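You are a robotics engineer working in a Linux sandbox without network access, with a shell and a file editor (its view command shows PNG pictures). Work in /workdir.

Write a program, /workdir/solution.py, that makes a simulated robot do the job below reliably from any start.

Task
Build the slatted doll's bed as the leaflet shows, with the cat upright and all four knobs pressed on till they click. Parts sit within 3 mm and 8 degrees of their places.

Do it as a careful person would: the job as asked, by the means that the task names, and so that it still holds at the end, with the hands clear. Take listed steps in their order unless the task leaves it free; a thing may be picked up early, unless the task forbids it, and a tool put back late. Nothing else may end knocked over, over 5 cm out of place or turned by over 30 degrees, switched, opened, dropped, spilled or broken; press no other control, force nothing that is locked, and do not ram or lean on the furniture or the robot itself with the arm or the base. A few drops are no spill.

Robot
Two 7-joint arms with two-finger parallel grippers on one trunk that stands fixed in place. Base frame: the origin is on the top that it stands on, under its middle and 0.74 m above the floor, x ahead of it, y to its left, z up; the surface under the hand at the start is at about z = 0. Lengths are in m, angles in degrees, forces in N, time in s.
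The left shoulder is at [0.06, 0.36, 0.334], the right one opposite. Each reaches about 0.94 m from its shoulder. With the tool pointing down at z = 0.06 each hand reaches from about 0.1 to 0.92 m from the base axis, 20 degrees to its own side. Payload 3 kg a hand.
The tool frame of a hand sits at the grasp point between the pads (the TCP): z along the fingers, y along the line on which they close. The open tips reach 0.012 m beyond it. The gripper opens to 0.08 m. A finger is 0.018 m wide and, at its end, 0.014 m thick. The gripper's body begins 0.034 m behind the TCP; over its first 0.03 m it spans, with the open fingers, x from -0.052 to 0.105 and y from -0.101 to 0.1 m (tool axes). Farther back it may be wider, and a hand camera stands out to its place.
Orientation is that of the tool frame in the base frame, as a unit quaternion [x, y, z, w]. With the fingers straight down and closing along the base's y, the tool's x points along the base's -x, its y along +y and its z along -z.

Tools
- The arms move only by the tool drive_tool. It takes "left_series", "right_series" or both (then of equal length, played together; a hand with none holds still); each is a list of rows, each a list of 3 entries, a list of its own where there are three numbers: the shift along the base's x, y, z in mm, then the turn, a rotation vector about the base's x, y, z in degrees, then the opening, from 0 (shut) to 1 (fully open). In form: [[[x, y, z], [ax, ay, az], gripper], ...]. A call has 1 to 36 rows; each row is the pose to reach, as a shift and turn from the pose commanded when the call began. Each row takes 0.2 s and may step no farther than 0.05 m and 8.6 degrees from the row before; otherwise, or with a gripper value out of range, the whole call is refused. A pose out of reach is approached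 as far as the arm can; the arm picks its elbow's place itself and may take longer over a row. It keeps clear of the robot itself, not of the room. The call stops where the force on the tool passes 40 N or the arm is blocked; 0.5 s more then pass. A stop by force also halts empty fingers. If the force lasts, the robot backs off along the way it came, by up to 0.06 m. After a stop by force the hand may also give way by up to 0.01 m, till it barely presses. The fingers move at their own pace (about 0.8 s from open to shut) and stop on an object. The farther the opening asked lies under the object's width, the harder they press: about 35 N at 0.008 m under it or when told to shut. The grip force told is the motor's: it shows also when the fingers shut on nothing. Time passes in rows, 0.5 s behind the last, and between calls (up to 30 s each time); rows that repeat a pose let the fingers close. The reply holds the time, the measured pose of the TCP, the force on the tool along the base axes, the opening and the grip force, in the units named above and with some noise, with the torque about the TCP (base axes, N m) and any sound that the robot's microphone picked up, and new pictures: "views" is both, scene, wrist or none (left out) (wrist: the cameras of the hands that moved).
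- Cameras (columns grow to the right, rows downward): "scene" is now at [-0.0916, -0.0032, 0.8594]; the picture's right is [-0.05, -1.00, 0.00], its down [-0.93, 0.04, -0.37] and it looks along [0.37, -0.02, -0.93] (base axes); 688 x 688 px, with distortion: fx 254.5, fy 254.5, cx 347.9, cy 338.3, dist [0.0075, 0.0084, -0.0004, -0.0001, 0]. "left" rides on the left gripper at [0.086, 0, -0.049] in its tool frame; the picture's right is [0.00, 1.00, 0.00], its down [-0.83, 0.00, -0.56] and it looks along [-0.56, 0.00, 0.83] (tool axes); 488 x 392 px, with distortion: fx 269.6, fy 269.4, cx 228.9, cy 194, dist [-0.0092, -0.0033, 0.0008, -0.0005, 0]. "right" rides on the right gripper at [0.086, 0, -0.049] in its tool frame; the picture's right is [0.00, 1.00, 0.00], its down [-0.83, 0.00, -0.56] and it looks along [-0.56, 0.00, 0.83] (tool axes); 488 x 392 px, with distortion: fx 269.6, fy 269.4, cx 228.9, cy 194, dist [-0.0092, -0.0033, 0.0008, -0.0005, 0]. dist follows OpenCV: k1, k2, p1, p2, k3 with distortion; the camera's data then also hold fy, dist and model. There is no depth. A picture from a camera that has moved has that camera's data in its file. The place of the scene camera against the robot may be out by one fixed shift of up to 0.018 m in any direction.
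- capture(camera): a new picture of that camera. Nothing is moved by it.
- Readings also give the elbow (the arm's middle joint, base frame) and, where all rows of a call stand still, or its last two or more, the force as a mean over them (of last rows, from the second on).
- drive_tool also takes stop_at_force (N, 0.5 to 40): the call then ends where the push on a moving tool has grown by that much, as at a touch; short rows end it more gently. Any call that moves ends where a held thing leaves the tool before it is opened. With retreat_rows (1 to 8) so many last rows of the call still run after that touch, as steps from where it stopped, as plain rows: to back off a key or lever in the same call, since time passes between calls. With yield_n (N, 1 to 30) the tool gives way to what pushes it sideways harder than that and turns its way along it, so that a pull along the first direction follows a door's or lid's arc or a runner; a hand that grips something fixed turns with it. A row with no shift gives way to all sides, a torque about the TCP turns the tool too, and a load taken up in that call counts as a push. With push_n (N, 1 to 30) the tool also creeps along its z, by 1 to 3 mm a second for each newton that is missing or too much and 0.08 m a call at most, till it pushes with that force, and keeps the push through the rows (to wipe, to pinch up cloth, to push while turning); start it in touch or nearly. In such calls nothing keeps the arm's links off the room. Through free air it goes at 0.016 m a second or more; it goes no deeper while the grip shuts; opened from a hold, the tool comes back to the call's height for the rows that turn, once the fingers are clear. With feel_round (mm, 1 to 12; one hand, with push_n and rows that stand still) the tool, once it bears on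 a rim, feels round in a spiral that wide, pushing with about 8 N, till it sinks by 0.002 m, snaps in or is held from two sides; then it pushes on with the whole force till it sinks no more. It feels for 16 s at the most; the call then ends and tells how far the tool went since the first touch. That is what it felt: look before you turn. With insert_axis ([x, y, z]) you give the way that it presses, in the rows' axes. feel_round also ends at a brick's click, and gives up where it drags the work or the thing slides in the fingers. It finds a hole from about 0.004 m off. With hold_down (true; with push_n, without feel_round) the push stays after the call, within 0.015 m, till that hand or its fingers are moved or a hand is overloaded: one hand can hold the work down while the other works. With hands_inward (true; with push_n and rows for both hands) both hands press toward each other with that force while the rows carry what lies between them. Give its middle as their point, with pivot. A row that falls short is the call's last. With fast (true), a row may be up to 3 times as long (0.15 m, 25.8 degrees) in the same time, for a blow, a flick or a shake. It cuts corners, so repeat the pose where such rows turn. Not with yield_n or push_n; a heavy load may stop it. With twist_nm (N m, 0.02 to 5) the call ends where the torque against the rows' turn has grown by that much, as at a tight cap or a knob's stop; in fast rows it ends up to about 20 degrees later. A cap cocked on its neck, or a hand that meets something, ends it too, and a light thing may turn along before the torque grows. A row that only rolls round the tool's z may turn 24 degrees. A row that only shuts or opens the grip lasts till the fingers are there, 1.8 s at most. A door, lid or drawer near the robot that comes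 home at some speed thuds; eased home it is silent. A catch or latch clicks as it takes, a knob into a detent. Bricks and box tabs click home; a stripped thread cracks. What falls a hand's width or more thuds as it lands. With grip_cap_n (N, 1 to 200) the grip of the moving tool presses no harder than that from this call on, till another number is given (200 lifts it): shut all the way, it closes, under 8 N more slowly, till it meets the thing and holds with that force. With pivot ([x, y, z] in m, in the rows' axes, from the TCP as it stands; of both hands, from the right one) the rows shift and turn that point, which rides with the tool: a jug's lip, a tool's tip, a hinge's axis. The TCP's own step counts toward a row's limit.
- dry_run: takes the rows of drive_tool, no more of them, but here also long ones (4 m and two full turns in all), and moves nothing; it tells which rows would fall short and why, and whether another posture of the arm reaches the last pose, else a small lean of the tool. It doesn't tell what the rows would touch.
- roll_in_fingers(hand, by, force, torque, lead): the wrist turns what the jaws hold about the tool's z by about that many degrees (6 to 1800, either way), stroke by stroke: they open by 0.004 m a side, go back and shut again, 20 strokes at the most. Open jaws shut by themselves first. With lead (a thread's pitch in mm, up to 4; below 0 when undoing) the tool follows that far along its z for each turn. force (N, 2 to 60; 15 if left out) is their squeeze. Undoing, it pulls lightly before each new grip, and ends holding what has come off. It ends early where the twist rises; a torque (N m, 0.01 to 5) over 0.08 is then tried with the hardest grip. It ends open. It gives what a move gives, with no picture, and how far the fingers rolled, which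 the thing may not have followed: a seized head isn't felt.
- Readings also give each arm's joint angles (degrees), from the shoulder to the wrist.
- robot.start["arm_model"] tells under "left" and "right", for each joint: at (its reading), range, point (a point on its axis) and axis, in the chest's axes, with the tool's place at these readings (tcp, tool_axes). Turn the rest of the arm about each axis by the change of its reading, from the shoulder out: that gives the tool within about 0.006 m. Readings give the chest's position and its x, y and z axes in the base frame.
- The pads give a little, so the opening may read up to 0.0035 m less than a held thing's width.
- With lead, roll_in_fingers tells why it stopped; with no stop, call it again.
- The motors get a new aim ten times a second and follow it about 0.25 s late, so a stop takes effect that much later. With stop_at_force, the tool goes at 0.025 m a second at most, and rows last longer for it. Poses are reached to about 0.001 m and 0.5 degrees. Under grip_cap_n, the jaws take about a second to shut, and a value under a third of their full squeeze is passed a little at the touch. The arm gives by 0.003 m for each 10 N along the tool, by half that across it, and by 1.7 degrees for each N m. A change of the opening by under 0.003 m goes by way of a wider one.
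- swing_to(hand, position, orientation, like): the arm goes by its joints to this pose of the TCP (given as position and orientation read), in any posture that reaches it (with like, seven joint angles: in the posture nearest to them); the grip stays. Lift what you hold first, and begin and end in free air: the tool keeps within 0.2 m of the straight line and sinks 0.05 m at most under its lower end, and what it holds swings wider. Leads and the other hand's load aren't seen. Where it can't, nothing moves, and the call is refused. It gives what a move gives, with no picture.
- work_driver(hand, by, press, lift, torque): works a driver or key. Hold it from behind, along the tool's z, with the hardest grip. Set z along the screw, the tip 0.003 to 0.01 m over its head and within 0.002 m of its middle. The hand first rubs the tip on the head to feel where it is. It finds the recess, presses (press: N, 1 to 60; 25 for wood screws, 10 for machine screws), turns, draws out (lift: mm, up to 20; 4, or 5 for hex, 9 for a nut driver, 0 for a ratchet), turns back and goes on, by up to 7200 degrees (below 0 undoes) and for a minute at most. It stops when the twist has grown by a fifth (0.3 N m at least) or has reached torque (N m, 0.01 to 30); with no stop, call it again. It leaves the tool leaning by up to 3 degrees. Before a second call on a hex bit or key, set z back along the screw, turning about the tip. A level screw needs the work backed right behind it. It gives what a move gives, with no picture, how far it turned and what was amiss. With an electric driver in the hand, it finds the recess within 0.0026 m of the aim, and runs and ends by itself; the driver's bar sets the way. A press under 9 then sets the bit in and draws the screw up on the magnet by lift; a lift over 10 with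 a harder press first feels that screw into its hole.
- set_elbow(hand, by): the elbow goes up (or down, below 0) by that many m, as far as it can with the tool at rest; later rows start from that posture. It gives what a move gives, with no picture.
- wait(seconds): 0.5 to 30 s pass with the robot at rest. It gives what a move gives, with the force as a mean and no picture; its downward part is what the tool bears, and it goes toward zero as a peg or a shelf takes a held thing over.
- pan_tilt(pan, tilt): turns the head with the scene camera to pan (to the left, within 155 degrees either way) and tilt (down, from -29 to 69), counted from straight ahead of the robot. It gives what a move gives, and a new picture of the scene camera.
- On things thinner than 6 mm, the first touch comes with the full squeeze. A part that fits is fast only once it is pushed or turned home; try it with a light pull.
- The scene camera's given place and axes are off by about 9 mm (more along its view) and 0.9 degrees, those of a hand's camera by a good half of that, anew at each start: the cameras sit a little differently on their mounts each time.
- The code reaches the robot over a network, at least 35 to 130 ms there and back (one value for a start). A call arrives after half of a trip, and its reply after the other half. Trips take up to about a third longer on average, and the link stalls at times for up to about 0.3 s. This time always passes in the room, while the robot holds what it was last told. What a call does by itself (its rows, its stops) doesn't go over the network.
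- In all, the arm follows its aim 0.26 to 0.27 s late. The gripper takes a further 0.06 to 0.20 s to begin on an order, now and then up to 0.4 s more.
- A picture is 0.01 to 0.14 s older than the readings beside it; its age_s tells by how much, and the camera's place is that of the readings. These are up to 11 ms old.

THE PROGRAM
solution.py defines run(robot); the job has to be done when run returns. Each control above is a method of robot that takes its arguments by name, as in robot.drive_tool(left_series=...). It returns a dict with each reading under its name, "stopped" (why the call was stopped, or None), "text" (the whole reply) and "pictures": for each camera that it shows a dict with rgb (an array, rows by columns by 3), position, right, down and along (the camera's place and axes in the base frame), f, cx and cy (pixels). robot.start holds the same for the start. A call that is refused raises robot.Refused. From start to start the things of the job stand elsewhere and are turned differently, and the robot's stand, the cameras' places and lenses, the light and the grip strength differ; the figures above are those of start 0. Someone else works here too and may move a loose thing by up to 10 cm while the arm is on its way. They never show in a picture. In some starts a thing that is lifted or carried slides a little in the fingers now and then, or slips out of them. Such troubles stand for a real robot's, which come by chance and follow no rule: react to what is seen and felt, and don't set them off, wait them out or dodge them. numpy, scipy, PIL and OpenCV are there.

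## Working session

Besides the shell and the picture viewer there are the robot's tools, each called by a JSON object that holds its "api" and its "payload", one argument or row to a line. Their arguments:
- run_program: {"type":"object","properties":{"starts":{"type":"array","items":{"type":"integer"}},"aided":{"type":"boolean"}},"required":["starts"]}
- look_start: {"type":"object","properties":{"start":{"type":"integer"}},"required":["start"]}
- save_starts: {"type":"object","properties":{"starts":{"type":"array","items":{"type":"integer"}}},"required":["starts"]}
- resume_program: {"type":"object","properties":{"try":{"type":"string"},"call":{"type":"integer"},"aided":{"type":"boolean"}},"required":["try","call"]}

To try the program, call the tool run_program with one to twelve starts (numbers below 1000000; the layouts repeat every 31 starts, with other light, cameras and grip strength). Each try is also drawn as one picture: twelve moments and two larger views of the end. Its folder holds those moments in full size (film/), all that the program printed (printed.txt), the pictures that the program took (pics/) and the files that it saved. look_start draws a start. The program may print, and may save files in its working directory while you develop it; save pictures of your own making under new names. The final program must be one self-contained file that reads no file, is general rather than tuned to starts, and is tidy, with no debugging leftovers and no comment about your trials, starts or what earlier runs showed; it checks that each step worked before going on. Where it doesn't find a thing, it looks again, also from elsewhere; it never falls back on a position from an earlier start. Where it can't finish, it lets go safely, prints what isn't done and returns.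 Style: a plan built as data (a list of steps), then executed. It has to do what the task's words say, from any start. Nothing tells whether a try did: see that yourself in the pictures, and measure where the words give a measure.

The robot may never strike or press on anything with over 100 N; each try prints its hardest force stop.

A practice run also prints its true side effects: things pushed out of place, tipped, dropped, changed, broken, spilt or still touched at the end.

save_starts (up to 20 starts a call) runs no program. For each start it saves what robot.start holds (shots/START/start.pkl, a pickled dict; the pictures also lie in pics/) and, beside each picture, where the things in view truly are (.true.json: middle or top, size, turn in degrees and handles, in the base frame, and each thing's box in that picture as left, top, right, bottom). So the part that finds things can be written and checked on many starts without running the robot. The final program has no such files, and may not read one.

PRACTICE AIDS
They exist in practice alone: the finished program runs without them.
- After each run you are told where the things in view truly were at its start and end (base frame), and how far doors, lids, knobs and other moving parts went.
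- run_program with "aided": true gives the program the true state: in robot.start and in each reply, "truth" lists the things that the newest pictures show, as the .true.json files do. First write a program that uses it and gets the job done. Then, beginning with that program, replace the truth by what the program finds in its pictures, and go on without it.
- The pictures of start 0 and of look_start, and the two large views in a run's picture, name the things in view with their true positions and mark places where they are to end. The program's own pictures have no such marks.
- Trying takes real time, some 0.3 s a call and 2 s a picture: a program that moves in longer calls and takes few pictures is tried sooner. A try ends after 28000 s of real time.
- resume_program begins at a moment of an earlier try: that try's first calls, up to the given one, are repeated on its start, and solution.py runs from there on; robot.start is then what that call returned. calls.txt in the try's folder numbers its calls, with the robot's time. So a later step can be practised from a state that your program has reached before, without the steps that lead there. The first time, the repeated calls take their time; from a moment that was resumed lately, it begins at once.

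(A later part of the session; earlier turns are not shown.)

```bash
cd /workdir; ps aux | grep q6.py | head; cat tmp/q6.py; cat src/a_head.py src/g_rig.py src/z_plan.py
```

```text
agent    14609  0.0  0.0   4320  2668 ?        S    07:04   0:00 grep q6.py
from m14 import *
def play(B,k,most=8):
    step=PLAN[k]; ban={h:[] for h in HANDS}
    for n in range(most):
        t=time.time(); R=Router(B,ban); m=R.rescue(PLAN[k:]); tag='RESCUE' if m else ''; m=m or R.next_move(step)
        print('   ',tag,m and (m.thing if isinstance(m,Drag) else m.part).kind.name,show(m),'OVER' if getattr(m,'meeting',0) else '',round(time.time()-t),flush=True)
        if m is None: return
        if isinstance(m,Drag): B=B.slid(m.thing,m.offset); continue
        B.loose.remove(m.part)
        if m.target is None:
            st=m.source; held=Thing(m.part.kind,inverse(st.grip)); held.origin=m.part; held.is_askew=True
            m=Router(B,ban).onward(st.hand,held,st.width,None); print('      w',st.width,show(m))
            if m is None: return
        if m.seat is not None: return
        B.loose.append(m.place)
if __name__=='__main__':
  for r in sys.argv[1:]:
    a=list(map(int,r.split('/'))); B,step=benchat(*a); print(r,step.name); play(B,PLAN.index(step))
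"""Builds the slatted doll's bed with two arms, guided by the hand cameras and the force readings."""
import contextlib
import copy
import functools
import itertools
import re

import cv2
import numpy as np
from scipy import ndimage
from scipy.optimize import least_squares
from scipy.spatial.transform import Rotation

HANDS = ("left", "right")
OTHER = {"left": "right", "right": "left"}
MM = 0.001
VERBOSE = 0  #DEV
def note(*words, end="\n"):  #DEV
    with open("log.txt", "a") as f: print(*words, end=end, file=f)  #DEV


class Trouble(Exception):
    """A step did not go as planned."""


# ---------------------------------------------------------------- poses (4 x 4 matrices)

def pose(position=(0, 0, 0), axes=np.eye(3)):
    out = np.eye(4)
    out[:3, :3], out[:3, 3] = axes, position
    return out


def shift(x=0.0, y=0.0, z=0.0):
    return pose((x, y, z))


def axes_about(axis, radians):
    """Rotation matrices about axis 0, 1 or 2, for one angle or an array of them."""
    radians = np.asarray(radians, float)
    i, j = (axis + 1) % 3, (axis + 2) % 3
    out = np.zeros(radians.shape + (3, 3))
    out[..., axis, axis] = 1
    out[..., i, i] = out[..., j, j] = np.cos(radians)
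    out[..., j, i] = np.sin(radians)
    out[..., i, j] = -out[..., j, i]
    return out


def turn(axis, degrees):
    return pose(axes=axes_about("xyz".index(axis), np.radians(degrees)))


def twist(values):
    """The pose for a shift (m) and a rotation vector (radians)."""
    return pose(values[:3], cv2.Rodrigues(np.array(values[3:6], float))[0])


def inverse(a):
    return pose(-a[:3, :3].T @ a[:3, 3], a[:3, :3].T)


def apply(a, points):
    return np.asarray(points, float) @ a[:3, :3].T + a[:3, 3]


def unit(vectors):
    vectors = np.asarray(vectors, float)
    return vectors / np.maximum(np.linalg.norm(vectors, axis=-1, keepdims=True), 1e-12)


def difference(a, b):
    """The shift (m) and the rotation vector (degrees), in base axes, that take pose a to pose b."""
    return b[:3, 3] - a[:3, 3], Rotation.from_matrix(b[:3, :3] @ a[:3, :3].T).as_rotvec(degrees=True)


def apart(a, b):
    """Distance (m) and angle (degrees) between two poses."""
    return tuple(float(np.linalg.norm(v)) for v in difference(a, b))


def between(a, b, share):
    step, spin = difference(a, b)
    return pose(a[:3, 3] + share * step, Rotation.from_rotvec(share * spin, degrees=True).as_matrix() @ a[:3, :3])


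def yaw_of(a):
    return float(np.degrees(np.arctan2(a[1, 0], a[0, 0])))


def wrap(degrees, period=360.0):
    return (degrees + period / 2) % period - period / 2


DOWN = turn("y", 180)


# ---------------------------------------------------------------- driving the robot

class Dropped(Trouble):
    """What a hand held has left it."""


class Misplaced(Trouble):
    """Something near a point is not as it was last seen."""

    def __init__(self, words, point):
        super().__init__(words)
        self.point = point


class Bumped(Misplaced):
    """An arm has run into something."""


class Unreached(Trouble):
    """An arm did not get to a pose."""


class Refusal(Unreached):
    """The robot would not carry out a call."""


class Rig:
    """The robot's calls, with the last readings and what each hand holds."""

    def __init__(self, robot):
        self.robot, self.reading = robot, robot.start
        self.jaws = {hand: min(self.width(hand), 0.08) for hand in HANDS}
        self.holding, self.sounds = dict.fromkeys(HANDS), []
        self.cameras = {hand: Camera() for hand in HANDS}

    def tool(self, hand):
        return pose(self.reading[f"{hand}_position"], Rotation.from_quat(self.reading[f"{hand}_orientation"]).as_matrix())

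    def joints(self, hand):
        return np.array(self.reading[f"{hand}_joint angles"], float)

    def width(self, hand):
        return float(self.reading[f"{hand}_grip_width"])

    def force(self, hand):
        return np.array(self.reading[f"{hand}_ft_force"], float)

    def boxes(self, hand):
        return arm_boxes(hand, self.joints(hand)) + hand_boxes(self.width(hand)).moved(self.tool(hand))

    def has_clicked(self):
        """Whether a knob has clicked home since the sounds were cleared, and no knob has popped off after that."""
        return [sound for sound in ["pop"] + self.sounds if sound != "thud"][-1] != "pop"

    def ask(self, name, **arguments):
        try:
            return getattr(self.robot, name)(**arguments)
        except self.robot.Refused as refusal:
            raise Refusal(f"{name} was refused: {refusal}") from None

    def call(self, name, **arguments):
        """Makes a call that moves the robot; tells why it was stopped, if it was."""
        self.reading = self.ask(name, **arguments)
        for line in self.reading["text"].splitlines():
            self.sounds += re.findall(r"snap|click|pop|thud", line) if line.startswith("heard") else []
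        for hand, width in self.holding.items():
            if width is not None and self.width(hand) < width - max(0.003, 0.25 * width):
                self.holding[hand] = None
                raise Dropped(hand)
        return self.reading["stopped"]

    def view(self, hand):
        body = MAST + PEDESTALS + self.boxes(OTHER[hand]) + finger_boxes(self.width(hand)).moved(self.tool(hand))
        return View(self.robot.capture(camera=hand)["pictures"][hand], self.cameras[hand], self.tool(hand), body)

    def check_arrival(self, hand, tool, stopped):
        if stopped and "force" in stopped:
            raise Bumped(f"the {hand} hand ran into something", self.tool(hand)[:3, 3])
        if apart(self.tool(hand), tool)[0] > 0.006:
            raise Unreached(f"the {hand} arm did not get there ({stopped})")

    def swing_to(self, hand, tool, like):
        stopped = self.call("swing_to", hand=hand, position=tool[:3, 3].tolist(),
                            orientation=Rotation.from_matrix(tool[:3, :3]).as_quat().tolist(), like=like.tolist())
        self.check_arrival(hand, tool, stopped)

    def swing(self, hand, joints, tool=None):
        """Turns all joints evenly, in pieces short enough for the tool to go nearly straight. Close to the robot's
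        body swings are refused: there it goes on by rows, in which the arm picks its own posture, and gives False."""
        rows = np.linspace(self.joints(hand), joints, 17)
        tools = link_poses(hand, rows)[:, 6]
        tools[-1] = tools[-1] if tool is None else tool
        for end in (16, 8, 4, 2):
            points = tools[:end + 1, :3, 3]
            bow = np.linalg.norm(points - np.linspace(points[0], points[-1], end + 1), axis=1).max()
            if bow < 0.12 and points[:, 2].min() > min(points[0, 2], points[-1, 2]) - 0.03:
                try:
                    self.swing_to(hand, tools[end], rows[end])
                    return end == 16 or self.swing(hand, joints, tool)
                except Refusal:
                    if np.abs(rows[end] - rows[0]).max() < 40:
                        break
        if not any(self.lead(hand, tools[2:end + 1:2]) for end in (16, 8, 4)):
            raise Refusal(f"the {hand} arm can't go that way")
        return False

    def lead(self, hand, tools, pace=0.025):
        """Leads the tool through poses by rows, if a dry run finds them all in reach. Tells whether it did."""
        way = [self.tool(hand)]
        for tool in tools:
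            distance, angle = apart(way[-1], tool)
            count = int(max(distance / pace, angle / 6)) + 1
            way += [between(way[-1], tool, k / count) for k in range(1, count + 1)]
        shifts, turns = zip(*(difference(way[0], tool) for tool in way[1:] + way[-1:]))
        if len(way) > 36 or np.linalg.norm(turns, axis=1).max() > 170:
            return False
        if "fall short" in self.ask("dry_run", **self.series(hand, shifts, turns))["text"]:
            return False
        note(" lead", end="")  #DEV
        self.check_arrival(hand, way[-1], self.rows(hand, shifts, turns))
        return True

    def place_tool(self, hand, tool):
        """Goes to a pose close by: by a swing, which ends more exactly, or else by rows."""
        try:
            self.swing_to(hand, tool, self.joints(hand))
        except Refusal:
            if not self.lead(hand, [tool], 0.01):
                raise

    def series(self, hand, shifts, turns):
        return {f"{hand}_series": [[(np.asarray(step) / MM).tolist(), np.asarray(spin, float).tolist(), self.jaws[hand] / 0.08]
                                   for step, spin in zip(shifts, turns)]}

    def rows(self, hand, shifts, turns=None, **options):
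        """Plays shifts (m) and turns (degrees) from the pose at hand; tells why they were stopped, if they were."""
        turns = np.zeros((len(shifts), 3)) if turns is None else turns
        return self.call("drive_tool", **self.series(hand, shifts, turns), **options)

    def slide(self, hand, offset, pace=0.012, **options):
        """Goes straight by an offset, at a pace in m per row."""
        count = int(np.clip(np.ceil(np.linalg.norm(offset) / pace), 1, 35))
        return self.rows(hand, np.outer(np.minimum(np.arange(1, count + 2) / count, 1), offset), **options)

    def set_jaws(self, hand, opening):
        self.jaws[hand] = float(np.clip(opening, 0, 0.08))
        if opening > 0:
            self.holding[hand] = None
        self.rows(hand, np.zeros((1, 3)))


# ---------------------------------------------------------------- the plan

class Step:
    """A step of the leaflet: parts of one kind, their seats in the frame's axes (given in mm), and how they go in."""

    def __init__(self, name, kind, xs, ys, z, joint):
        self.name, self.kind, self.joint = name, kind, joint
        self.seats = [shift(x * MM, y * MM, z * MM) for x in xs for y in ys]


HEAD, FOOT, MIDDLE, SIDES = [-POST_X], [POST_X], [0], [-POST_Y, POST_Y]
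PLAN = [
    Step("lay the laths in the frame", LATH, LATH_XS, MIDDLE, 44, Joint(6, 12, 0.7)),
    Step("stand the tall posts at the head", TALL_POST, HEAD, SIDES, 35, Joint(15, 11, 6)),
    Step("stand the slats between them", SLAT, HEAD, SLAT_YS, 34, Joint(16, 11, 6)),
    Step("put the head rail on", HEAD_RAIL, HEAD, MIDDLE, 135, Joint(26, 14, 1)),
    Step("stand the short posts at the foot", SHORT_POST, FOOT, SIDES, 35, Joint(15, 11, 6)),
    Step("stand the cat panel between them", PANEL, FOOT, MIDDLE, 34, Joint(16, 11, 3)),
    Step("put the foot rail on", FOOT_RAIL, FOOT, MIDDLE, 95, Joint(26, 14, 1)),
    Step("press the ball knobs on at the head", BALL, HEAD, SIDES, 151.2, Joint(10, 7.5, 6.5, clicks=True)),
    Step("press the flat knobs on at the foot", CAP, FOOT, SIDES, 111.2, Joint(10, 7.5, 6.5, clicks=True)),
]


def run(robot):
    builder = Builder(robot)
    try:
        builder.survey()
        dump(builder)  #DEV
        for number in range(len(PLAN)):
            builder.carry_out(PLAN[number:])
    except Exception as trouble:
        note(__import__("traceback").format_exc())  #DEV
        print(f"Stopped: {trouble}.")
    builder.stand_clear()
    left = [step.name for step in PLAN if builder.bench.open_seats(step)]
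    left += ["press a knob on again"] * bool(builder.to_press)
    print("Not done: " + "; ".join(left) + "." if left else "The bed is built.")
```

```bash
cd /workdir; cat src/n_build.py
```

```text
# ---------------------------------------------------------------- taking parts up and building them in

DOWNWARD = np.array([0.0, 0.0, -1.0])
HEAVIEST_PART = 2.2
MOST_MOVES, MOST_FAILURES = 36, 12


class Joint:
    """How a part goes into its place, by heights above it (given in mm): at which it can first touch, under which it
    is safe to let go, and under which it surely is in."""

    def __init__(self, depth, safe, sure, clicks=False):
        self.depth, self.safe, self.sure, self.clicks = depth * MM, safe * MM, sure * MM, clicks


SOCKET = Joint(12, 7, 4)


def squared(at, grip):
    """A part's pose in the tool's axes after the pads have centred it and turned it square to them."""
    closing = at[:3, :3] @ grip[:3, 1]
    pad = apply(at @ grip, PAD_MIDDLE)
    square = Rotation.align_vectors([(0, 1, 0)], [closing])[0].as_matrix()
    return shift(pad[0], 0, pad[2]) @ pose(axes=square) @ shift(*-pad) @ at


class Builder(Mover):
    """Carries out the moves that the router plans."""

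    def __init__(self, robot):
        super().__init__(robot)
        self.banned, self.active = {hand: [] for hand in HANDS}, HANDS[0]
        self.alarms, self.to_press = [], []

    def router(self):
        return Router(self.bench, self.banned)

    @contextlib.contextmanager
    def trying(self, stance):
        """A stance that the arm doesn't get to is not planned again."""
        self.active = self.active if self.held[self.active] else stance.hand
        try:
            yield
        except (Unreached, Bumped):
            self.banned[stance.hand].append(stance.tool)
            raise

    def go_above(self, stance):
        self.park(OTHER[stance.hand])
        self.travel(stance.hand, stance.above, shift(z=stance.rise) @ stance.tool)

    def locate(self, view, part, is_doubted=False):
        """Fixes a part's pose from one picture, and tells whether that shows it well enough. Where the part was
        missed once and found again, a poor picture raises no second alarm."""
        blockers = self.bench.known(part)
        at, score = part.followed([view], blockers, 0.005)
        painted, shown = paint_share([view], part.kind, at, blockers)
        note(" seen %.2f p%.2f s%.1f" % (score, painted, shown), (at - part.at)[:2, 3].round(4) / MM, end="")  #DEV
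        is_new = all(np.linalg.norm(part.middle - spot) > 0.004 for spot in self.alarms)
        if score < 0.33 and shown > 0.35 and (painted < 0.5 or score < 0.2 or is_doubted) and is_new:
            self.alarms.append(part.middle)
            self.bench.miss(part)
            raise Misplaced(f"a {part.kind.name} is not where it was", part.middle)
        part.at = at if score > 0.36 else part.at
        return score > 0.36

    def aim_at(self, part, stance):
        """Looks at a part from the side and from above, and gives the tool's pose for gripping it."""
        hand, closing = stance.hand, stance.tool[:3, 1]
        across, hold = unit(np.cross(closing, UP)), inverse(part.at) @ stance.tool
        azimuth = np.degrees(np.arctan2(closing[1], closing[0]))
        side = self.look(hand, part.middle, 0.11 + 0.7 * part.kind.shape.radius, (azimuth, azimuth + 180), 30.0)
        is_sided = side and self.locate(side, part)
        from_side = part.at
        self.go_above(stance)
        self.locate(self.rig.view(hand), part, is_doubted=not is_sided)
        if is_sided:
            part.at = shift(*across * (across @ (from_side - part.at)[:3, 3])) @ part.at
        return part.at @ hold

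    def back_off(self, stance, level):
        """Opens the jaws, and draws the hand up from the level at which it grips."""
        rig, hand = self.rig, stance.hand
        rig.set_jaws(hand, stance.opening)
        rig.slide(hand, (0, 0, level + stance.rise - rig.tool(hand)[2, 3]))

    def grip(self, part, stance, slack=0.0):
        """Goes down to a part, loose or built in, and shuts the jaws on it; they may close by a slack more than
        its width lets expect. Gives the level of the tool."""
        rig, bench, hand = self.rig, self.bench, stance.hand
        if not 0 <= rig.jaws[hand] - stance.opening < 0.001:
            rig.set_jaws(hand, stance.opening)
        if part in bench.built:
            hold = inverse(bench.frame.at) @ stance.tool
            self.go_above(stance)
            self.sight(stance)
            tool = bench.frame.at @ hold
        else:
            tool = self.aim_at(part, stance)
        rig.place_tool(hand, shift(*stance.rise * part.way_up) @ tool)
        stopped = rig.slide(hand, tool[:3, 3] - rig.tool(hand)[:3, 3], 0.005, stop_at_force=8)
        if apart(rig.tool(hand), tool)[0] > 0.003:
            self.banned[hand].append(tool)
            self.back_off(stance, tool[2, 3])
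            raise Misplaced(f"the hand did not get down to a {part.kind.name} ({stopped})", tool[:3, 3])
        rig.set_jaws(hand, 0)
        note(" w%.1f" % ((rig.width(hand) - stance.width) / MM), stopped or "", end="")  #DEV
        if not -0.0036 - slack < rig.width(hand) - stance.width < stance.excess + 0.002:
            self.back_off(stance, tool[2, 3])
            raise Misplaced(f"the fingers did not close on a {part.kind.name}", tool[:3, 3])
        return tool[2, 3]

    def take(self, move):
        """Grips a loose part and lifts it, but puts it back if something heavier comes along."""
        rig, part, stance, is_rough = self.rig, move.part, move.source, move.target is None
        hand, alike = stance.hand, inverse(part.at) @ stance.at
        level = self.grip(part, stance, is_rough * stance.width / 2)
        held = Thing(part.kind, squared(inverse(rig.tool(hand)) @ part.at @ alike, stance.grip))
        held.origin, held.is_askew = part, is_rough or rig.width(hand) > stance.width + 0.0005
        self.bench.loose.remove(part)
        self.held[hand], rig.holding[hand] = held, rig.width(hand)
        self.draw_out(hand)
        rig.rows(hand, np.outer(np.minimum(np.arange(1, 11), 6), 0.0026 * part.way_up))
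        note(" Fz", rig.force(hand)[2], end="")  #DEV
        if rig.force(hand)[2] < -HEAVIEST_PART:
            rig.slide(hand, (level - rig.tool(hand)[2, 3]) * part.way_up, 0.002, stop_at_force=8)
            self.held[hand] = None
            self.bench.loose.append(part)
            self.back_off(stance, level)
            raise Misplaced(f"a {part.kind.name} is stuck in something", part.middle)
        rig.slide(hand, (0, 0, level + stance.rise - rig.tool(hand)[2, 3]))
        if self.has_swung(hand, rig.view(hand)):
            held.is_askew = True

    def draw_out(self, hand):
        """Slides the held part, just off the table, out from under an arm's base where that overhangs it."""
        tool, load, steps = self.rig.tool(hand), self.load(hand), np.arange(0, 0.061, 0.005)
        if gaps(load.moved(shift(z=0.08) @ tool), BULGES).min() < 0.004:
            offsets = np.array([apply(turn("z", angle), (step, 0, 0.004)) for angle in range(0, 360, 20) for step in steps])
            tools = np.array([shift(*offset) @ tool for offset in offsets])
            room = np.minimum(*self.arm(hand).hand_room(tools)).reshape(-1, len(steps))
            is_free = np.minimum.accumulate(room, 1) > min(room[0, 0], 0.004) - 0.001
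            above = room_at(shift(z=0.08) @ tools, load, BULGES).reshape(room.shape)
            offset = offsets[np.where(is_free, np.minimum(above, 0.008) - steps / 20, -1).argmax()]
            note(" out", (offset / MM).round(), "%.0f" % (above[0, 0] / MM), end="")  #DEV
            self.rig.rows(hand, [offset * UP] + [offset * (share, share, 1) for share in (0.25, 0.5, 0.75, 1, 1)], stop_at_force=8)

    def has_swung(self, hand, view):
        """Whether the hand's own camera shows that a held lath has swung round between the pads; if so, its pose
        in the hand is put right. Such a lath would feel as if it were in its seat."""
        held, angles = self.held[hand], np.arange(-80, 81, 4)
        if held.kind is not LATH:
            return False
        poses = [shift(*PAD_MIDDLE) @ turn("y", angle) @ shift(*-PAD_MIDDLE) @ held.at for angle in angles]
        plane = view.tool @ shift(*PAD_MIDDLE) @ turn("x", 90)
        scores = np.array([search([view], LATH.shape, view.tool @ at, Boxes(), 0.0015, step=0.00075, doubt=20, plane=plane)[1]
                           for at in poses])
        note(" swing %d %.2f/%.2f" % (angles[scores.argmax()], scores.max(), scores[np.abs(angles) < 8].max()), end="")  #DEV
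        if scores.max() < max(0.15, 1.3 * scores[np.abs(angles) < 8].max()):
            return False
        held.at = poses[scores.argmax()]
        return True

    def hand_over(self, giving, taking):
        """Passes the held part to the other hand, in free air."""
        rig, giver, taker = self.rig, giving.hand, taking.hand
        self.park(taker)
        rig.set_jaws(taker, taking.opening)
        with self.trying(giving):
            self.travel(giver, giving.above, giving.tool @ shift(z=-giving.rise))
            rig.slide(giver, giving.rise * giving.tool[:3, 2])
        at = rig.tool(giver) @ self.held[giver].at @ inverse(giving.at) @ taking.at
        tool = at @ taking.grip
        with self.trying(taking):
            self.travel(taker, taking.above, tool @ shift(z=-taking.rise))
        rig.slide(taker, tool[:3, 3] - rig.tool(taker)[:3, 3], 0.005, stop_at_force=5)
        if apart(rig.tool(taker), tool)[0] < 0.003:
            rig.set_jaws(taker, 0)
        note(" pass", ((rig.tool(taker) - tool)[:3, 3] / MM).round(1), "w%.1f" % ((rig.width(taker) - taking.width) / MM), rig.force(taker), end="")  #DEV
        is_taken = -0.0036 < rig.width(taker) - taking.width < 0.002
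        leaving = giving if is_taken else taking
        if is_taken:
            held, self.held[giver] = self.held[giver], None
            held.at = squared(inverse(rig.tool(taker)) @ at, taking.grip)
            self.held[taker], rig.holding[taker], self.active = held, rig.width(taker), taker
        rig.set_jaws(leaving.hand, leaving.opening)
        rig.slide(leaving.hand, -leaving.rise * leaving.tool[:3, 2])
        if not is_taken:
            self.held[giver].is_askew = True
            raise Trouble(f"the {taker} hand did not get hold of a {self.held[giver].kind.name}")

    def drag(self, move):
        """Slides a thing over the table, and looks where it has got to."""
        rig, stance, hand = self.rig, move.stance, move.stance.hand
        if move.handle is move.thing:
            stance.opening = 0.0
            rig.set_jaws(hand, 0)
            tool = self.aim_at(move.thing, stance)
            rig.place_tool(hand, shift(z=0.012) @ tool)
            rig.slide(hand, DOWNWARD * 0.016, 0.001, stop_at_force=2)
            note(" press", ((rig.tool(hand) - tool)[:3, 3] / MM).round(1), end="")  #DEV
            level, options = tool[2, 3], dict(push_n=3, insert_axis=DOWNWARD.tolist())
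        else:
            level, options = self.grip(move.handle, stance), dict(stop_at_force=15)
        start = rig.tool(hand)
        stopped = rig.slide(hand, move.offset, 0.003, **options)
        offset = (rig.tool(hand) - start)[:3, 3] * [1, 1, 0]
        note(" slid", (offset / MM).round(1), rig.force(hand), stopped, end="")  #DEV
        self.back_off(stance, level)
        self.bench = self.bench.slid(move.thing, offset)
        self.review(hand, move.thing.middle + offset)

    def measure_frame(self, hand, view):
        """Fixes the frame's pose from a picture, and tells whether that shows it about where it was."""
        bench = self.bench
        at, score = track_frame([view], bench.frame.at, bench.known(bench.frame) + self.load(hand).moved(view.tool))
        note(" | frame %.2f" % score, ((at - bench.frame.at)[:2, 3] / MM).round(1), round(apart(at, bench.frame.at)[1], 2), end="")  #DEV
        bench.frame.at = at if score > 0.55 else bench.frame.at
        return score > 0.55

    def sight(self, stance):
        """Measures the frame from where the hand hovers over it, or else from farther off. Gives the first picture."""
        hand, frame, view = stance.hand, self.bench.frame, self.rig.view(stance.hand)
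        if not self.measure_frame(hand, view):
            other = self.look(hand, apply(frame.at, (0, 0, FRAME_TOP * MM)), 0.22, (0, 90, 180, 270), 20.0)
            if not (other and self.measure_frame(hand, other)):
                raise Misplaced("the frame is not where it was", frame.middle)
            self.go_above(stance)
        return view

    def press(self, hand, forces):
        """Presses down, ever harder, till a knob clicks."""
        for force in forces:
            if not self.rig.has_clicked():
                self.rig.slide(hand, DOWNWARD * 0.008, 0.001, stop_at_force=force)
                note(" press", force, (self.rig.tool(hand)[:3, 3] / MM).round(1), end="")  #DEV

    def lower(self, hand, goal, joint):
        """Lowers the held part into a joint, feeling for the way in where it lands beside it. Tells whether it
        went in; if not, it is lifted again. Its height reads too high if it has slid in the fingers."""
        rig, held = self.rig, self.held[hand]

        def height():
            return 0.0 if rig.has_clicked() else (rig.tool(hand) @ held.at)[2, 3] - goal[2, 3]

        self.heed_pops()
        rig.place_tool(hand, shift(z=joint.depth + 0.008) @ goal @ inverse(held.at))
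        rig.slide(hand, DOWNWARD * (height() + 0.006), 0.001, stop_at_force=4)
        note(" >", ((rig.tool(hand) @ held.at - goal)[:3, 3] / MM).round(1), end="")  #DEV
        for reach, limit in ((3, joint.sure), (5, joint.safe)):
            if height() > limit:
                t = rig.reading["t"]  #DEV
                rig.rows(hand, np.zeros((3, 3)), push_n=4, feel_round=reach, insert_axis=DOWNWARD.tolist())
                note(" feel", round(rig.reading["t"] - t), ((rig.tool(hand) @ held.at - goal)[:3, 3] / MM).round(1), end="")  #DEV
        if joint.clicks and height() < joint.safe:
            self.press(hand, (8, 14))
        note("", rig.sounds or "", end="")  #DEV
        if -0.005 < height() < joint.safe:
            return True
        rig.slide(hand, (0, 0, max(joint.depth + HOVER - height(), HOVER)), 0.004)
        return False

    def insert(self, stance, step, turned):
        """Lowers the held part into its seat, in two tries at the most."""
        hand = stance.hand
        for _ in range(2):
            if self.has_swung(hand, self.sight(stance)):
                break
            if self.lower(hand, self.bench.frame.at @ turned, step.joint):
                return
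        self.held[hand].is_askew = True
        raise Trouble(f"a {step.kind.name} would not go in")

    def heed_pops(self):
        """A pop tells that some knob has come off its click: all that are on are then to be pressed again."""
        if "pop" in self.rig.sounds:
            self.to_press = [part for part in self.bench.built if part.kind in (BALL, CAP)]
        self.rig.sounds.clear()

    def press_anew(self, knob, stance, forces):
        """Grips a knob that sits on its dowel, and presses it. Tells whether it clicked."""
        level = self.grip(knob, stance)
        self.press(stance.hand, forces)
        self.back_off(stance, level)
        return self.rig.has_clicked()

    def let_go(self, stance, at):
        """Opens the jaws on a part that rests at a pose, and draws the hand up clear of it."""
        rig, hand = self.rig, stance.hand
        top = apply(at, self.held[hand].kind.shape.corners)[:, 2].max()
        self.held[hand] = None
        rig.set_jaws(hand, stance.opening)
        rig.slide(hand, (0, 0, max(0.02, top + 0.032 - rig.tool(hand)[2, 3])))

    def set_down(self, move):
        """Puts the held part back into the holder, or lowers it till it touches the table."""
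        rig, stance, hand = self.rig, move.target, move.target.hand
        held = self.held[hand]
        self.go_above(stance)
        if not move.place.in_holder:
            rig.slide(hand, DOWNWARD * (stance.rise - 0.012), stop_at_force=8)
            rig.slide(hand, DOWNWARD * 0.018, 0.001, stop_at_force=3)
            note(" down", ((rig.tool(hand) @ held.at - stance.at)[:3, 3] / MM).round(1), end="")  #DEV
        elif not self.lower(hand, stance.at, SOCKET):
            held.origin.in_holder = False
            raise Trouble(f"a {held.kind.name} would not go back into the holder")
        self.let_go(stance, stance.at)
        self.bench.loose.append(move.place)
        if held.is_askew:
            self.review(hand, move.place.middle)

    def deliver(self, move, step):
        """Takes the held part to where a move ends. A knob that doesn't click counts as loose till it does."""
        bench, stance = self.bench, move.target
        if move.seat is None:
            return self.set_down(move)
        turned = inverse(bench.frame.at) @ stance.at
        self.go_above(stance)
        self.insert(stance, step, turned)
        self.let_go(stance, bench.frame.at @ turned)
        if step.joint.clicks and not self.rig.has_clicked():
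            self.heed_pops()
            bench.loose.append(Thing(step.kind, stance.at))
            if not self.press_anew(bench.loose[-1], stance, (8, 14)):
                raise Trouble(f"a {step.kind.name} has not clicked on")
            bench.loose.pop()
        self.heed_pops()
        bench.built.append(Thing(step.kind, move.seat))
        if not step.joint.clicks:
            self.check(step)

    def choose(self, steps):
        """The next move for the first of the steps that are left."""
        router, step, held = self.router(), steps[0], self.held[self.active]
        parts = self.bench.parts(step.kind)
        if held:
            is_wanted = held.kind is step.kind and not held.is_askew
            move = router.onward(self.active, held, self.rig.width(self.active), step if is_wanted else None)
        elif parts:
            move = router.rescue(steps) or router.next_move(step)
        else:
            raise Misplaced(f"a {step.kind.name} is nowhere to be seen", self.bench.frame.middle)
        if move is None:
            self.banned = {hand: [] for hand in HANDS}
            if held:
                raise Trouble(f"there is no place to put a {held.kind.name} down")
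            raise Misplaced(f"no hand can bring a {step.kind.name} to its seat", (parts + [self.bench.frame])[0].middle)
        return move

    def advance(self, steps):
        """Makes one move for the first of the steps that are left."""
        if self.to_press and not self.held[self.active]:
            stance = self.router().hold_on(self.to_press[0])
            if not stance:
                raise Trouble("no hand can press a knob again")
            note("\nPRESS", stance.hand[0], round(self.rig.reading["t"]), end="")  #DEV
            with self.trying(stance):
                self.press_anew(self.to_press[0], stance, (8,))
            note("", self.rig.sounds, end="")  #DEV
            self.to_press.pop(0)
            return self.heed_pops()
        move = self.choose(steps)
        if isinstance(move, Drag):
            note("\nDRAG", move.thing.kind.name, (move.offset / MM).round(), move.handle.kind.name, move.stance.hand[0], round(self.rig.reading["t"]), "c%.1f" % move.cost, end="")  #DEV
            with self.trying(move.stance):
                return self.drag(move)
        note("\n" + move.part.kind.name, "pluck" if move.target is None else "rest" if move.seat is None else (move.seat[:2, 3] / MM).round(), *["OVER"] * bool(move.meeting), (move.target or move.source).hand[0], round(self.rig.reading["t"]), "c%.1f" % move.cost, end="")  #DEV
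        if move.source:
            with self.trying(move.source):
                self.take(move)
        if move.target and not (move.seat is not None and self.held[self.active].is_askew):
            if move.meeting:
                self.hand_over(*move.meeting)
            with self.trying(move.target):
                self.deliver(move, steps[0])

    def check(self, step):
        """Looks whether a step's parts sit in their seats. One that doesn't counts as loose again, or as lacking."""
        bench, views = self.bench, []
        doubtful = [part for part in bench.built if part.kind is step.kind]
        for aside in (0, 50, -50):
            sides = [(yaw_of(bench.frame.at) + aside, yaw_of(bench.frame.at) + aside + 180)]
            middles = [apply(bench.frame.at, part.middle) for part in doubtful]
            for view in self.look_round(self.active, np.mean(middles, 0), 0.2, sides, 45.0) if doubtful else ():
                at, score = track_frame([view], bench.frame.at, bench.known(bench.frame))
                note("\n CHECK frame %.2f" % score, end="")  #DEV
                bench.frame.at = at if score > 0.55 else bench.frame.at
                fits = [bench.fit_at_seat([view], part, SEATED_SPREAD) for part in doubtful]
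                doubtful = [part for part, (_, score, off) in zip(doubtful, fits) if score < 0.5 or off > LEVEL_TOLERANCE]
                views.append(view)
        for part in doubtful if len(views) > 1 else ():
            at, score, off = bench.fit_at_seat(views, part, FREE_SPREAD)
            painted, shown = paint_share(views, part.kind, bench.frame.at @ part.at, bench.known(part))
            note(" ALL painted %.2f" % painted, end="")  #DEV
            if score > LIKELY and off > LEVEL_TOLERANCE:
                bench.built.remove(part)
                bench.loose.append(Thing(part.kind, at))
            elif score <= LIKELY and painted < 0.5 < shown:
                bench.built.remove(part)
        if step.kind is PANEL and bench.built[-1].kind is PANEL:
            part, at = bench.built[-1], bench.frame.at @ bench.built[-1].at
            note(" ears %.2f" % ears_on_top(views, at, bench.known(part)), end="")  #DEV
            if ears_on_top(views, at, bench.known(part)) < -0.2:
                bench.loose.append(Thing(PANEL, at @ PANEL.shape.upturned))
                doubtful = [bench.built.pop()]
        if any(part not in bench.built for part in doubtful):
            raise Misplaced(f"a {step.kind.name} is not in its seat", bench.frame.middle)

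    def carry_out(self, steps):
        """Does the first of the steps that are left, trying again after whatever goes wrong on the way."""
        failures, trouble = 0, None
        for _ in range(MOST_MOVES):
            try:
                self.recover(trouble)
                trouble = None
                if not (self.bench.open_seats(steps[0]) or self.to_press):
                    return
                self.advance(steps)
            except Trouble as caught:
                note("\n !", repr(caught), self.rig.reading["t"], self.rig.tool(self.active)[:3, 3].round(3))  #DEV
                trouble, failures = caught, failures + (5 if isinstance(caught, Bumped) else 1)
                if failures > MOST_FAILURES:
                    raise
        raise Trouble(f"no way was found to {steps[0].name}")

    def recover(self, trouble):
        """Finds out how things stand after a trouble, if there was one."""
        hand = self.active
        if isinstance(trouble, Dropped):
            self.held[hand] = None
            self.rig.set_jaws(hand, max(0.04, self.rig.jaws[hand]))
            self.review(hand, self.rig.tool(hand)[:3, 3])
        elif isinstance(trouble, Misplaced):
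            self.review(hand, trouble.point)

    def stand_clear(self):
        """Puts down what is still held, and takes both hands away from the work."""
        rig, hand = self.rig, self.active
        with contextlib.suppress(Trouble):
            move = self.held[hand] and self.router().onward(hand, self.held[hand], rig.width(hand), None)
            if move:
                self.set_down(move)
        with contextlib.suppress(Trouble):
            if rig.holding[hand]:
                rig.slide(hand, DOWNWARD * rig.tool(hand)[2, 3], 0.004, stop_at_force=3)
                rig.set_jaws(hand, rig.width(hand) + 0.012)
                rig.slide(hand, (0, 0, 0.06))
        self.held[hand] = None
        for hand in (hand, OTHER[hand]):
            with contextlib.suppress(Trouble):
                self.park(hand)
```

```bash
cd /workdir; cat src/j_bench.py src/l_eyes.py
```

```text
# ---------------------------------------------------------------- what is known of the work top

KIT = {PANEL: 1, TALL_POST: 2, SLAT: 4, HEAD_RAIL: 1, LATH: 5, FOOT_RAIL: 1, SHORT_POST: 2, CAP: 2, BALL: 2}
UNSEEN = box((-400, -2000, 0), (1200, 2000, 150)) + box((500, -2000, 0), (1200, 2000, 290))
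SEATED_SPREAD = (0.0005, 0.001, 0.003, 0.03, 0.005, 0.005)
LEVEL_TOLERANCE = 0.0028
KIT_REACH = 0.5


def is_within(point, region):
    return bool(((region[0] < point[:2]) & (point[:2] < region[1])).all())


class Thing:
    """A thing at a pose. One that stands in a socket of the holder can't be turned much against it. A loose part
    is free once it is known not to get shut in. A held one has an origin, and is askew if it sits badly in the hand."""

    def __init__(self, kind, at, in_holder=False):
        self.kind, self.at, self.in_holder = kind, at, in_holder
        self.is_free, self.is_askew, self.origin = False, False, None

    def followed(self, views, blockers, reach):
        """Its pose as the pictures show it, if it is still about where it was, and how well they bear that out."""
        can_turn = self.kind is PANEL or not self.in_holder
        at, score = follow(views, self.kind, self.at, blockers, reach, 4.0 * can_turn, EXPECTED)
        if self.in_holder and score < SURE and len(views) > 2:
            leaning, better = follow_leaning(views, self.kind, self.at, blockers)
            note("  leaning?", self.kind.name, "%.2f %.2f" % (score, better), np.degrees(leaning[2, :2]).round(1))  #DEV
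            if better > score + 0.1 and leaning[:3, 2] @ self.at[:3, 2] < np.cos(np.radians(4)):
                return leaning, better
        return at, score

    @property
    def boxes(self):
        return self.kind.shape.boxes.moved(self.at)

    @property
    def middle(self):
        return apply(self.at, self.kind.shape.middle)

    @property
    def way_up(self):
        """The shift for each metre of height by which it is lifted: along its length if it leans in a socket."""
        return self.at[:3, 2] / self.at[2, 2] if self.kind in SOCKETS and self.at[2, 2] > 0.95 else np.array(UP)


class Bench:
    """The frame with the parts built into it (posed in its axes), the loose parts, those that are held or missed,
    and all else on the table: clutter, which may yet turn out to be a part, and what is foreign to the job."""

    def __init__(self):
        self.frame, self.holder, self.holder_home, self.leaflets = None, None, None, []
        self.built, self.loose, self.missed, self.clutter, self.foreign = [], [], [], Boxes(), UNSEEN
        self.held = dict.fromkeys(HANDS)

    def things(self):
        return [thing for thing in [self.frame, self.holder] + self.leaflets + self.loose + self.built if thing]

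    def known(self, *left_out):
        def boxes(things):
            return joined(thing.boxes for thing in things if thing and thing not in left_out)

        standing = boxes([self.frame, self.holder] + self.leaflets + self.loose)
        return standing + boxes(self.built).moved(self.frame.at) if self.frame else standing

    def obstacles(self, *left_out):
        return self.known(*left_out) + self.clutter + self.foreign

    def riders(self, thing):
        """A thing and the parts that go along when it is slid."""
        if thing is self.frame:
            return [thing] + self.built + [part for part in self.loose if rest_height(part.kind, part.at) > 0.03]
        return [thing] + [part for part in self.loose if part.in_holder and thing is self.holder]

    def is_covered(self, part):
        """Whether something reaches over a loose part, so that lifting it would lift that too."""
        others = self.known(part)
        lifted = part.boxes.moved([shift(z=height) for height in (0.01, 0.02, 0.03, 0.04)])
        return gaps(lifted, others[gaps(others, part.boxes) > 0]).min() < -0.001

    def slid(self, thing, offset):
        """The bench as it would be with a thing slid over the table."""
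        def then(other):
            at = shift(*offset) @ other.at
            if other is thing and gaps(thing.kind.shape.boxes.moved(laid_flat(thing.kind, at)), self.known(thing)).min() > 0:
                at = laid_flat(thing.kind, at)
            return Thing(other.kind, at, other.in_holder) if other in self.riders(thing) else other

        bench = copy.copy(self)
        bench.frame, bench.holder, bench.loose = then(self.frame), then(self.holder), [then(part) for part in self.loose]
        return bench

    def parts(self, kind):
        return [part for part in self.loose if part.kind is kind]

    def open_seats(self, step):
        return [seat for seat in step.seats if all(part.at is not seat for part in self.built)]

    def lacking(self, kind):
        return KIT[kind] - sum(part.kind is kind for part in self.built + self.loose + list(self.held.values()) if part)

    def is_complete(self):
        return not any(self.lacking(kind) for kind in KIT)

    def miss(self, part):
        self.loose.remove(part)
        self.missed.append(part)

    def find_holder(self, views):
        """The holder is taken the way round in which its sockets hold the most."""
        def filled(at):
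            return sum(paint_share(views, kind, at @ socket, Boxes())[0] for kind in SOCKETS for socket in SOCKETS[kind])

        guesses = sum(proposals(views, HOLDER, HOLDER.rests[0], WHOLE_TABLE, self.known(), 3), [])
        if guesses:
            at = max(guesses, key=filled)
            content = joined(kind.shape.boxes.moved(at @ socket) for kind in SOCKETS for socket in SOCKETS[kind])
            at, score = follow(views, HOLDER, at, self.known() + content, 0.012, 5.0)
            print('holder', round(score, 2), round(filled(at), 1)) if VERBOSE else 0  #DEV
            self.holder = Thing(HOLDER, at) if score > 0.3 else None
            self.holder_home = apply(at, HOLDER.shape.middle)

    def find_in_holder(self, views):
        expected = [Thing(kind, self.holder.at @ socket, True) for kind in SOCKETS for socket in SOCKETS[kind] if self.holder]
        for part in expected:
            others = self.known() + joined(other.boxes for other in expected if other is not part)
            if self.lacking(part.kind) and all(np.linalg.norm(part.middle - o.middle) > 0.02 for o in self.loose):
                at, score = part.followed(views, others, 0.003)
                print(part.kind.name, round(score, 2), (at - part.at)[:2, 3] * 1e3) if VERBOSE else 0  #DEV
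                if score > LIKELY:
                    self.loose.append(Thing(part.kind, at, True))

    def find_loose(self, views, kind):
        """Adds the parts of a kind that are lacking, as far as pictures of the whole table show them. Other kits lie
        there too: what is unclear, or far from the frame, counts as missed till it has been seen from close by."""
        wanted = self.lacking(kind)
        found = find(views, kind, self.known() + self.foreign, WHOLE_TABLE, wanted, 0.3) if wanted else []
        found = [(score - 1.5 * max(0, apart(at, self.frame.at)[0] - KIT_REACH), at) for score, at in found]
        for merit, at in sorted(found, key=lambda item: -item[0])[:wanted + 1]:
            part = Thing(kind, right_way_up(views, kind, at, self.known()))
            if self.lacking(kind) and merit > 0.55:
                self.loose.append(part)
            elif self.lacking(kind) and merit > 0.1 and all(apart(at, other.at)[0] > 0.03 for other in self.missed):
                note("  unclear", kind.name, round(merit, 2), part.middle.round(3))  #DEV
                self.missed.append(part)

    def find_fallen(self, views, kind, region):
        """The same from pictures taken all round a region, in which parts may also lie on other things."""
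        while self.lacking(kind):
            blockers = self.known() + self.foreign
            found = find(views, kind, blockers, region, least=0.0)
            found += [part.followed(views, blockers, 0.004)[::-1] for part in self.missed if part.kind is kind
                      and is_within(part.middle, region) and gaps(kind.shape.cores.moved(part.at), blockers).min() > -0.003]
            if all(score < 0.7 for score, _ in found):
                same_paint = self.known(*(thing for thing in self.things() if thing.kind.paint != kind.paint))
                found.append(find_tumbled(views, kind, blockers, same_paint, region))
            score, at = max(found, key=lambda item: item[0])
            note("  fallen", kind.name, np.round([s for s, _ in found], 2), "" if at is None else (apply(at, kind.shape.middle).round(3), at[2, :3].round(2)))  #DEV
            if score < LIKELY:
                return
            self.loose.append(Thing(kind, right_way_up(views, kind, at, blockers)))

    def fit_at_seat(self, views, part, spread, trust=EXPECTED):
        """A built part's pose in these pictures, how sure that is, and how far its corners are off their level."""
        shape, seat, blockers = part.kind.shape, self.frame.at @ part.at, self.known(part)
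        upright = pose(apply(seat, shape.middle), seat[:3, [1, 2, 0]])
        starts = (seat, search(views, shape, seat, blockers, 0.008, 3.0, plane=upright)[0])
        at, score = max((follow_freely(views, part.kind, start, blockers, spread, trust) for start in starts),
                        key=lambda found: found[1])
        note(" | %.2f" % score, (apply(inverse(seat) @ at, shape.middle) / MM - shape.middle / MM).round(1), "%.1f" % (np.abs(apply(at - seat, shape.corners)[:, 2]).max() / MM), end="")  #DEV
        return at, score, np.abs(apply(at - seat, shape.corners)[:, 2]).max()

    def find_seated(self, views, step):
        """Counts a part as built in that was lacking, or taken for loose, but sits in one of a step's open seats."""
        for seat in () if step.joint.clicks else self.open_seats(step):
            part, at, rest = Thing(step.kind, seat), self.frame.at @ seat, copy.copy(self)
            rest.loose = [other for other in self.loose if other.kind is not step.kind
                          or np.linalg.norm(other.middle - apply(at, step.kind.shape.middle)) > 0.02]
            some = best_views(views, step.kind, at, rest.known()) if rest.lacking(step.kind) else []
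            if len(some) > 1:
                note("\n  seated?", step.kind.name, end="")  #DEV
                _, score, off = rest.fit_at_seat(some, part, SEATED_SPREAD, UNEXPECTED)
                if score > 0.5 and off < LEVEL_TOLERANCE:
                    self.loose, self.built = rest.loose, self.built + [part]

    def update(self, views, region):
        """Brings up to date what these pictures show of a region. Parts that are no longer there are missed."""
        for thing in filter(None, [self.frame, self.holder] + self.loose):
            others = self.known(thing)
            painted, shown = paint_share(views, thing.kind, thing.at, others)
            if shown < 1.5 or not is_within(thing.middle, region):
                continue
            at, score = thing.followed(views, others, 0.004)
            if score > LIKELY:
                change = at @ inverse(thing.at)
                for rider in self.riders(thing) if thing is self.holder else [thing]:
                    rider.at = change @ rider.at
            elif thing.kind not in KIT:
                note("  moved", thing.kind.name, round(score, 2))  #DEV
                self.find_again(views, thing, region)
            elif score < 0.3 and painted < 0.5 and thing in self.loose:
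                note("  gone", thing.kind.name, round(score, 2), thing.middle.round(3))  #DEV
                self.miss(thing)
        self.find_in_holder(views)

    def find_again(self, views, thing, region):
        """Finds the frame or the holder after it was moved, taking it that it wasn't turned end for end."""
        others = joined(other.boxes for other in self.leaflets + self.loose if not other.in_holder)
        for _, at in find(views, thing.kind, others, region, least=0.3)[:1]:
            thing.at = at if (at[:2, 0] @ thing.at[:2, 0]) > 0 else at @ turn("z", 180)
            if thing is self.holder:
                self.loose = [part for part in self.loose if not part.in_holder]

    def sort_clutter(self):
        """Forgets the clutter that has turned out to be a part. Once all parts are known, the rest is foreign."""
        parts = joined(part.boxes for part in self.loose)
        is_met = gaps(self.clutter, parts) <= 0
        tiles = tiled(self.clutter[is_met], 0.03)
        self.clutter = self.clutter[~is_met] + tiles[gaps(tiles, parts) > 0.015]
        if self.is_complete():
            self.clutter, self.foreign, self.missed = Boxes(), self.foreign + self.clutter, []

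    def take_stock(self, views):
        self.leaflets, self.foreign = [Thing(LEAFLET, at) for at in find_leaflets(views)], Boxes()
        self.find_holder(views)
        self.find_in_holder(views)
        for kind in KIT:
            self.find_loose(views, kind)
        parts = joined(part.boxes for part in self.loose + [self.frame])
        self.leaflets = [leaflet for leaflet in self.leaflets if gaps(leaflet.boxes, parts).min() > -0.01]
        unclear = joined(part.boxes for part in self.missed)
        self.clutter = find_clutter(views, self.known() + unclear) + unclear
        self.sort_clutter()


# ---------------------------------------------------------------- moving about and looking

SURVEY = {"left": ((0.37, 0.1, 0, 15), (0.37, 0.4, 0, 15), (0.37, 0.7, 0, 15),
                   (0.28, 0.85, 180, 22), (0.28, 0.55, 180, 22), (0.28, 0.25, 180, 22)),
          "right": ((0.37, -0.5, 0, 15), (0.37, -0.2, 0, 15),
                    (0.28, -0.05, 180, 22), (0.28, -0.35, 180, 22), (0.28, -0.62, 180, 22))}


class Mover:
    """Takes the arms about among what is known, one at a time, and looks at things."""

    def __init__(self, robot):
        self.rig, self.bench = Rig(robot), Bench()
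        self.held, self.random = self.bench.held, np.random.default_rng(0)

    def load(self, hand):
        return self.held[hand].boxes if self.held[hand] else Boxes()

    def arm(self, hand):
        other = OTHER[hand]
        return Arm(hand, self.bench.obstacles(), self.rig.boxes(other) + self.load(other).moved(self.rig.tool(other)),
                   self.rig.width(hand), self.load(hand))

    def lone_arm(self, hand):
        """The arm as it will stand once the other is parked."""
        return Arm(hand, self.bench.obstacles(), parked_boxes(OTHER[hand]), self.rig.width(hand), self.load(hand))

    def is_parked(self, hand):
        return np.abs(self.rig.joints(hand) - PARKED).max() < 8

    def travel(self, hand, joints, tool=None):
        """Goes to a posture on a free way; where the robot refuses one way, or gets no nearer on it, on another."""
        rig, setbacks = self.rig, 0
        tool = tool_pose(hand, joints) if tool is None else tool

        def way_left():
            distance, angle = apart(rig.tool(hand), tool)
            return max(distance, 0.003 * angle)

        least = way_left()
        while setbacks < 5:
            way = self.arm(hand).way(rig.joints(hand), joints, self.random, setbacks % 2)
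            if way is None:
                break
            with contextlib.suppress(Refusal):
                if all(rig.swing(hand, posture) for posture in way[:-1]):
                    rig.swing(hand, joints, tool)
            if way_left() < 0.006:
                return
            note(" short%.0f" % (way_left() / MM), end="")  #DEV
            setbacks += way_left() > least - 0.01
            least = min(least, way_left())
        raise Unreached(f"there is no free way for the {hand} arm")

    def park(self, hand):
        if not self.is_parked(hand):
            self.travel(hand, PARKED)

    def look(self, hand, target, distance, azimuths, lean=15.0):
        """A picture of a point from about such a place, or from the next best that the arm gets to; or None."""
        arm, options = self.lone_arm(hand), []
        for azimuth, turned, leaned, farther in itertools.product(
                np.atleast_1d(azimuths), (0, 25, -25, 50, -50), (0, 12, -12, 25, -25), (0, 0.05, 0.11)):
            tool = camera_pose(target, distance + farther, azimuth + turned, lean + leaned)
            options.append((abs(turned) / 15 + abs(leaned) / 10 + farther / 0.03, tool))
        costs, tools = (np.array(values) for values in zip(*options))
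        free = (np.minimum(*arm.hand_room(tools)) > 0.018) & (from_shoulder(OTHER[hand], tools) > CROWDED)
        blockers = arm.foreign + PEDESTALS + self.bench.known()[gaps(self.bench.known(), Boxes(shift(*target), (0, 0, 0))) > 0.004]
        ranked = []
        for cost, tool in sorted(zip(costs[free], tools[free]), key=lambda item: item[0]):
            if len(ranked) >= 4 and cost > sorted(item[0] for item in ranked)[1]:
                break
            joints, effort = arm.posture(tool, limit=7.0)
            if joints is not None and not hidden(np.array([target]), (tool @ MOUNT)[:3, 3], blockers)[0]:
                ranked.append((cost + effort + np.abs(joints - self.rig.joints(hand)).max() / 90, joints))
        for _, joints in sorted(ranked, key=lambda item: item[0])[:4]:
            with contextlib.suppress(Unreached):
                self.park(OTHER[hand])
                self.travel(hand, joints)
                view = self.rig.view(hand)
                view.body += self.load(hand).moved(view.tool)
                return view
            note(" nolook", end="")  #DEV
        return None

    def look_round(self, hand, target, distance, azimuths, lean):
        """Pictures of a point from these sides: by this hand, or by the other where it can't get there."""
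        views = {azimuth: self.look(hand, target, distance, azimuth, lean) for azimuth in azimuths}
        views = [view or self.look(OTHER[hand], target, distance, azimuth, lean) for azimuth, view in views.items()]
        return [view for view in views if view]

    def look_over(self):
        """Pictures of the whole table."""
        views = [self.look(hand, (x, y, 0), 0.42 / np.cos(np.radians(lean)), azimuth, lean)
                 for hand in HANDS for x, y, azimuth, lean in SURVEY[hand]]
        return [view for view in views if view]

    def survey(self):
        """Looks the whole table over, calibrates both cameras on the frame, and takes stock of the parts."""
        rig, bench = self.rig, self.bench
        for hand in HANDS:
            rig.slide(hand, (0, 0, max(0.001, 0.37 - rig.tool(hand)[2, 3])), 0.04)
        views = self.look_over()
        found = find(views, FRAME, Boxes(), least=0.2)
        if not found:
            raise Trouble("the frame is nowhere to be seen")
        frame = calibrate(views, found[0][1], Boxes())[0]
        middle = apply(frame, (0, 0, FRAME_TOP * MM))
        close = [self.look(hand, middle, distance, azimuth, lean) for hand in HANDS[::-1]
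                 for azimuth, distance, lean in ((0, 0.25, 12), (90, 0.21, 28), (180, 0.25, 12), (270, 0.21, 28))]
        views += [view for view in close if view]
        frame = calibrate(views, frame, Boxes())[0]
        frame = max((track_frame(views[-6:], at, Boxes()) for at in (frame, frame @ turn("z", 180))),
                    key=lambda found: found[1])[0]
        frame, agreement = calibrate(views, frame, Boxes())
        note("calibrated", round(agreement, 2), sum(view is not None for view in close), rig.reading["t"])  #DEV
        bench.frame = Thing(FRAME, frame)
        bench.take_stock(views)
        self.inspect_missed(HANDS[0], views)
        if not bench.is_complete():
            note("lacking", {k.name: bench.lacking(k) for k in KIT if bench.lacking(k)})  #DEV
            self.review(HANDS[0], bench.frame.middle)

    def inspect(self, hand, point, distance, overview=()):
        """Looks at the surroundings of a point from all sides, and brings what is known of them up to date."""
        bench, target = self.bench, np.append(np.clip(point[:2], *WHOLE_TABLE), 0.025)
        aside, nearer = self.random.uniform(-25, 25), self.random.uniform(0.7, 0.9)
        views = (self.look_round(hand, target, distance, (180, 0), 15.0)
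                 + self.look_round(hand, target, nearer * distance, np.add(aside, (-45, 45, 135, -135)), 35.0))
        region = np.clip(target[:2] + np.array([[-0.75], [0.75]]) * distance, *WHOLE_TABLE)
        bench.update(views, region)
        for step in PLAN:
            bench.find_seated(views, step)
        for kind in KIT if views else ():
            bench.find_fallen([*views, *overview], kind, region)
        bench.sort_clutter()

    def inspect_missed(self, hand, overview):
        """Inspects the places where a lacking part was last seen, or seemed to be: the nearest to the frame first."""
        bench = self.bench
        for part in sorted(bench.missed[-5:], key=lambda part: np.linalg.norm(part.middle - bench.frame.middle)):
            if bench.lacking(part.kind):
                self.inspect(hand, part.middle, 0.26, overview)

    def review(self, hand, point):
        """Inspects a place. While parts are lacking it looks again: over the whole table, then closely where parts
        were missed, at the frame and the holder, and at what it took for clutter."""
        bench = self.bench
        self.inspect(hand, point, 0.32)
        if bench.is_complete():
            return
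        note("  whole table")  #DEV
        overview = self.look_over()
        bench.update(overview, WHOLE_TABLE)
        for kind in KIT:
            bench.find_loose(overview, kind)
        bench.sort_clutter()
        self.inspect_missed(hand, overview)
        patches = sorted(bench.clutter.where[:, :3, 3], key=lambda patch: np.linalg.norm(patch - point))[:3]
        for spot in [thing.middle for thing in (bench.frame, bench.holder) if thing] + patches:
            if not bench.is_complete():
                self.inspect(hand, spot, 0.26, overview)
        if not bench.is_complete():
            bench.clutter, bench.foreign = bench.clutter + bench.foreign, Boxes()
```

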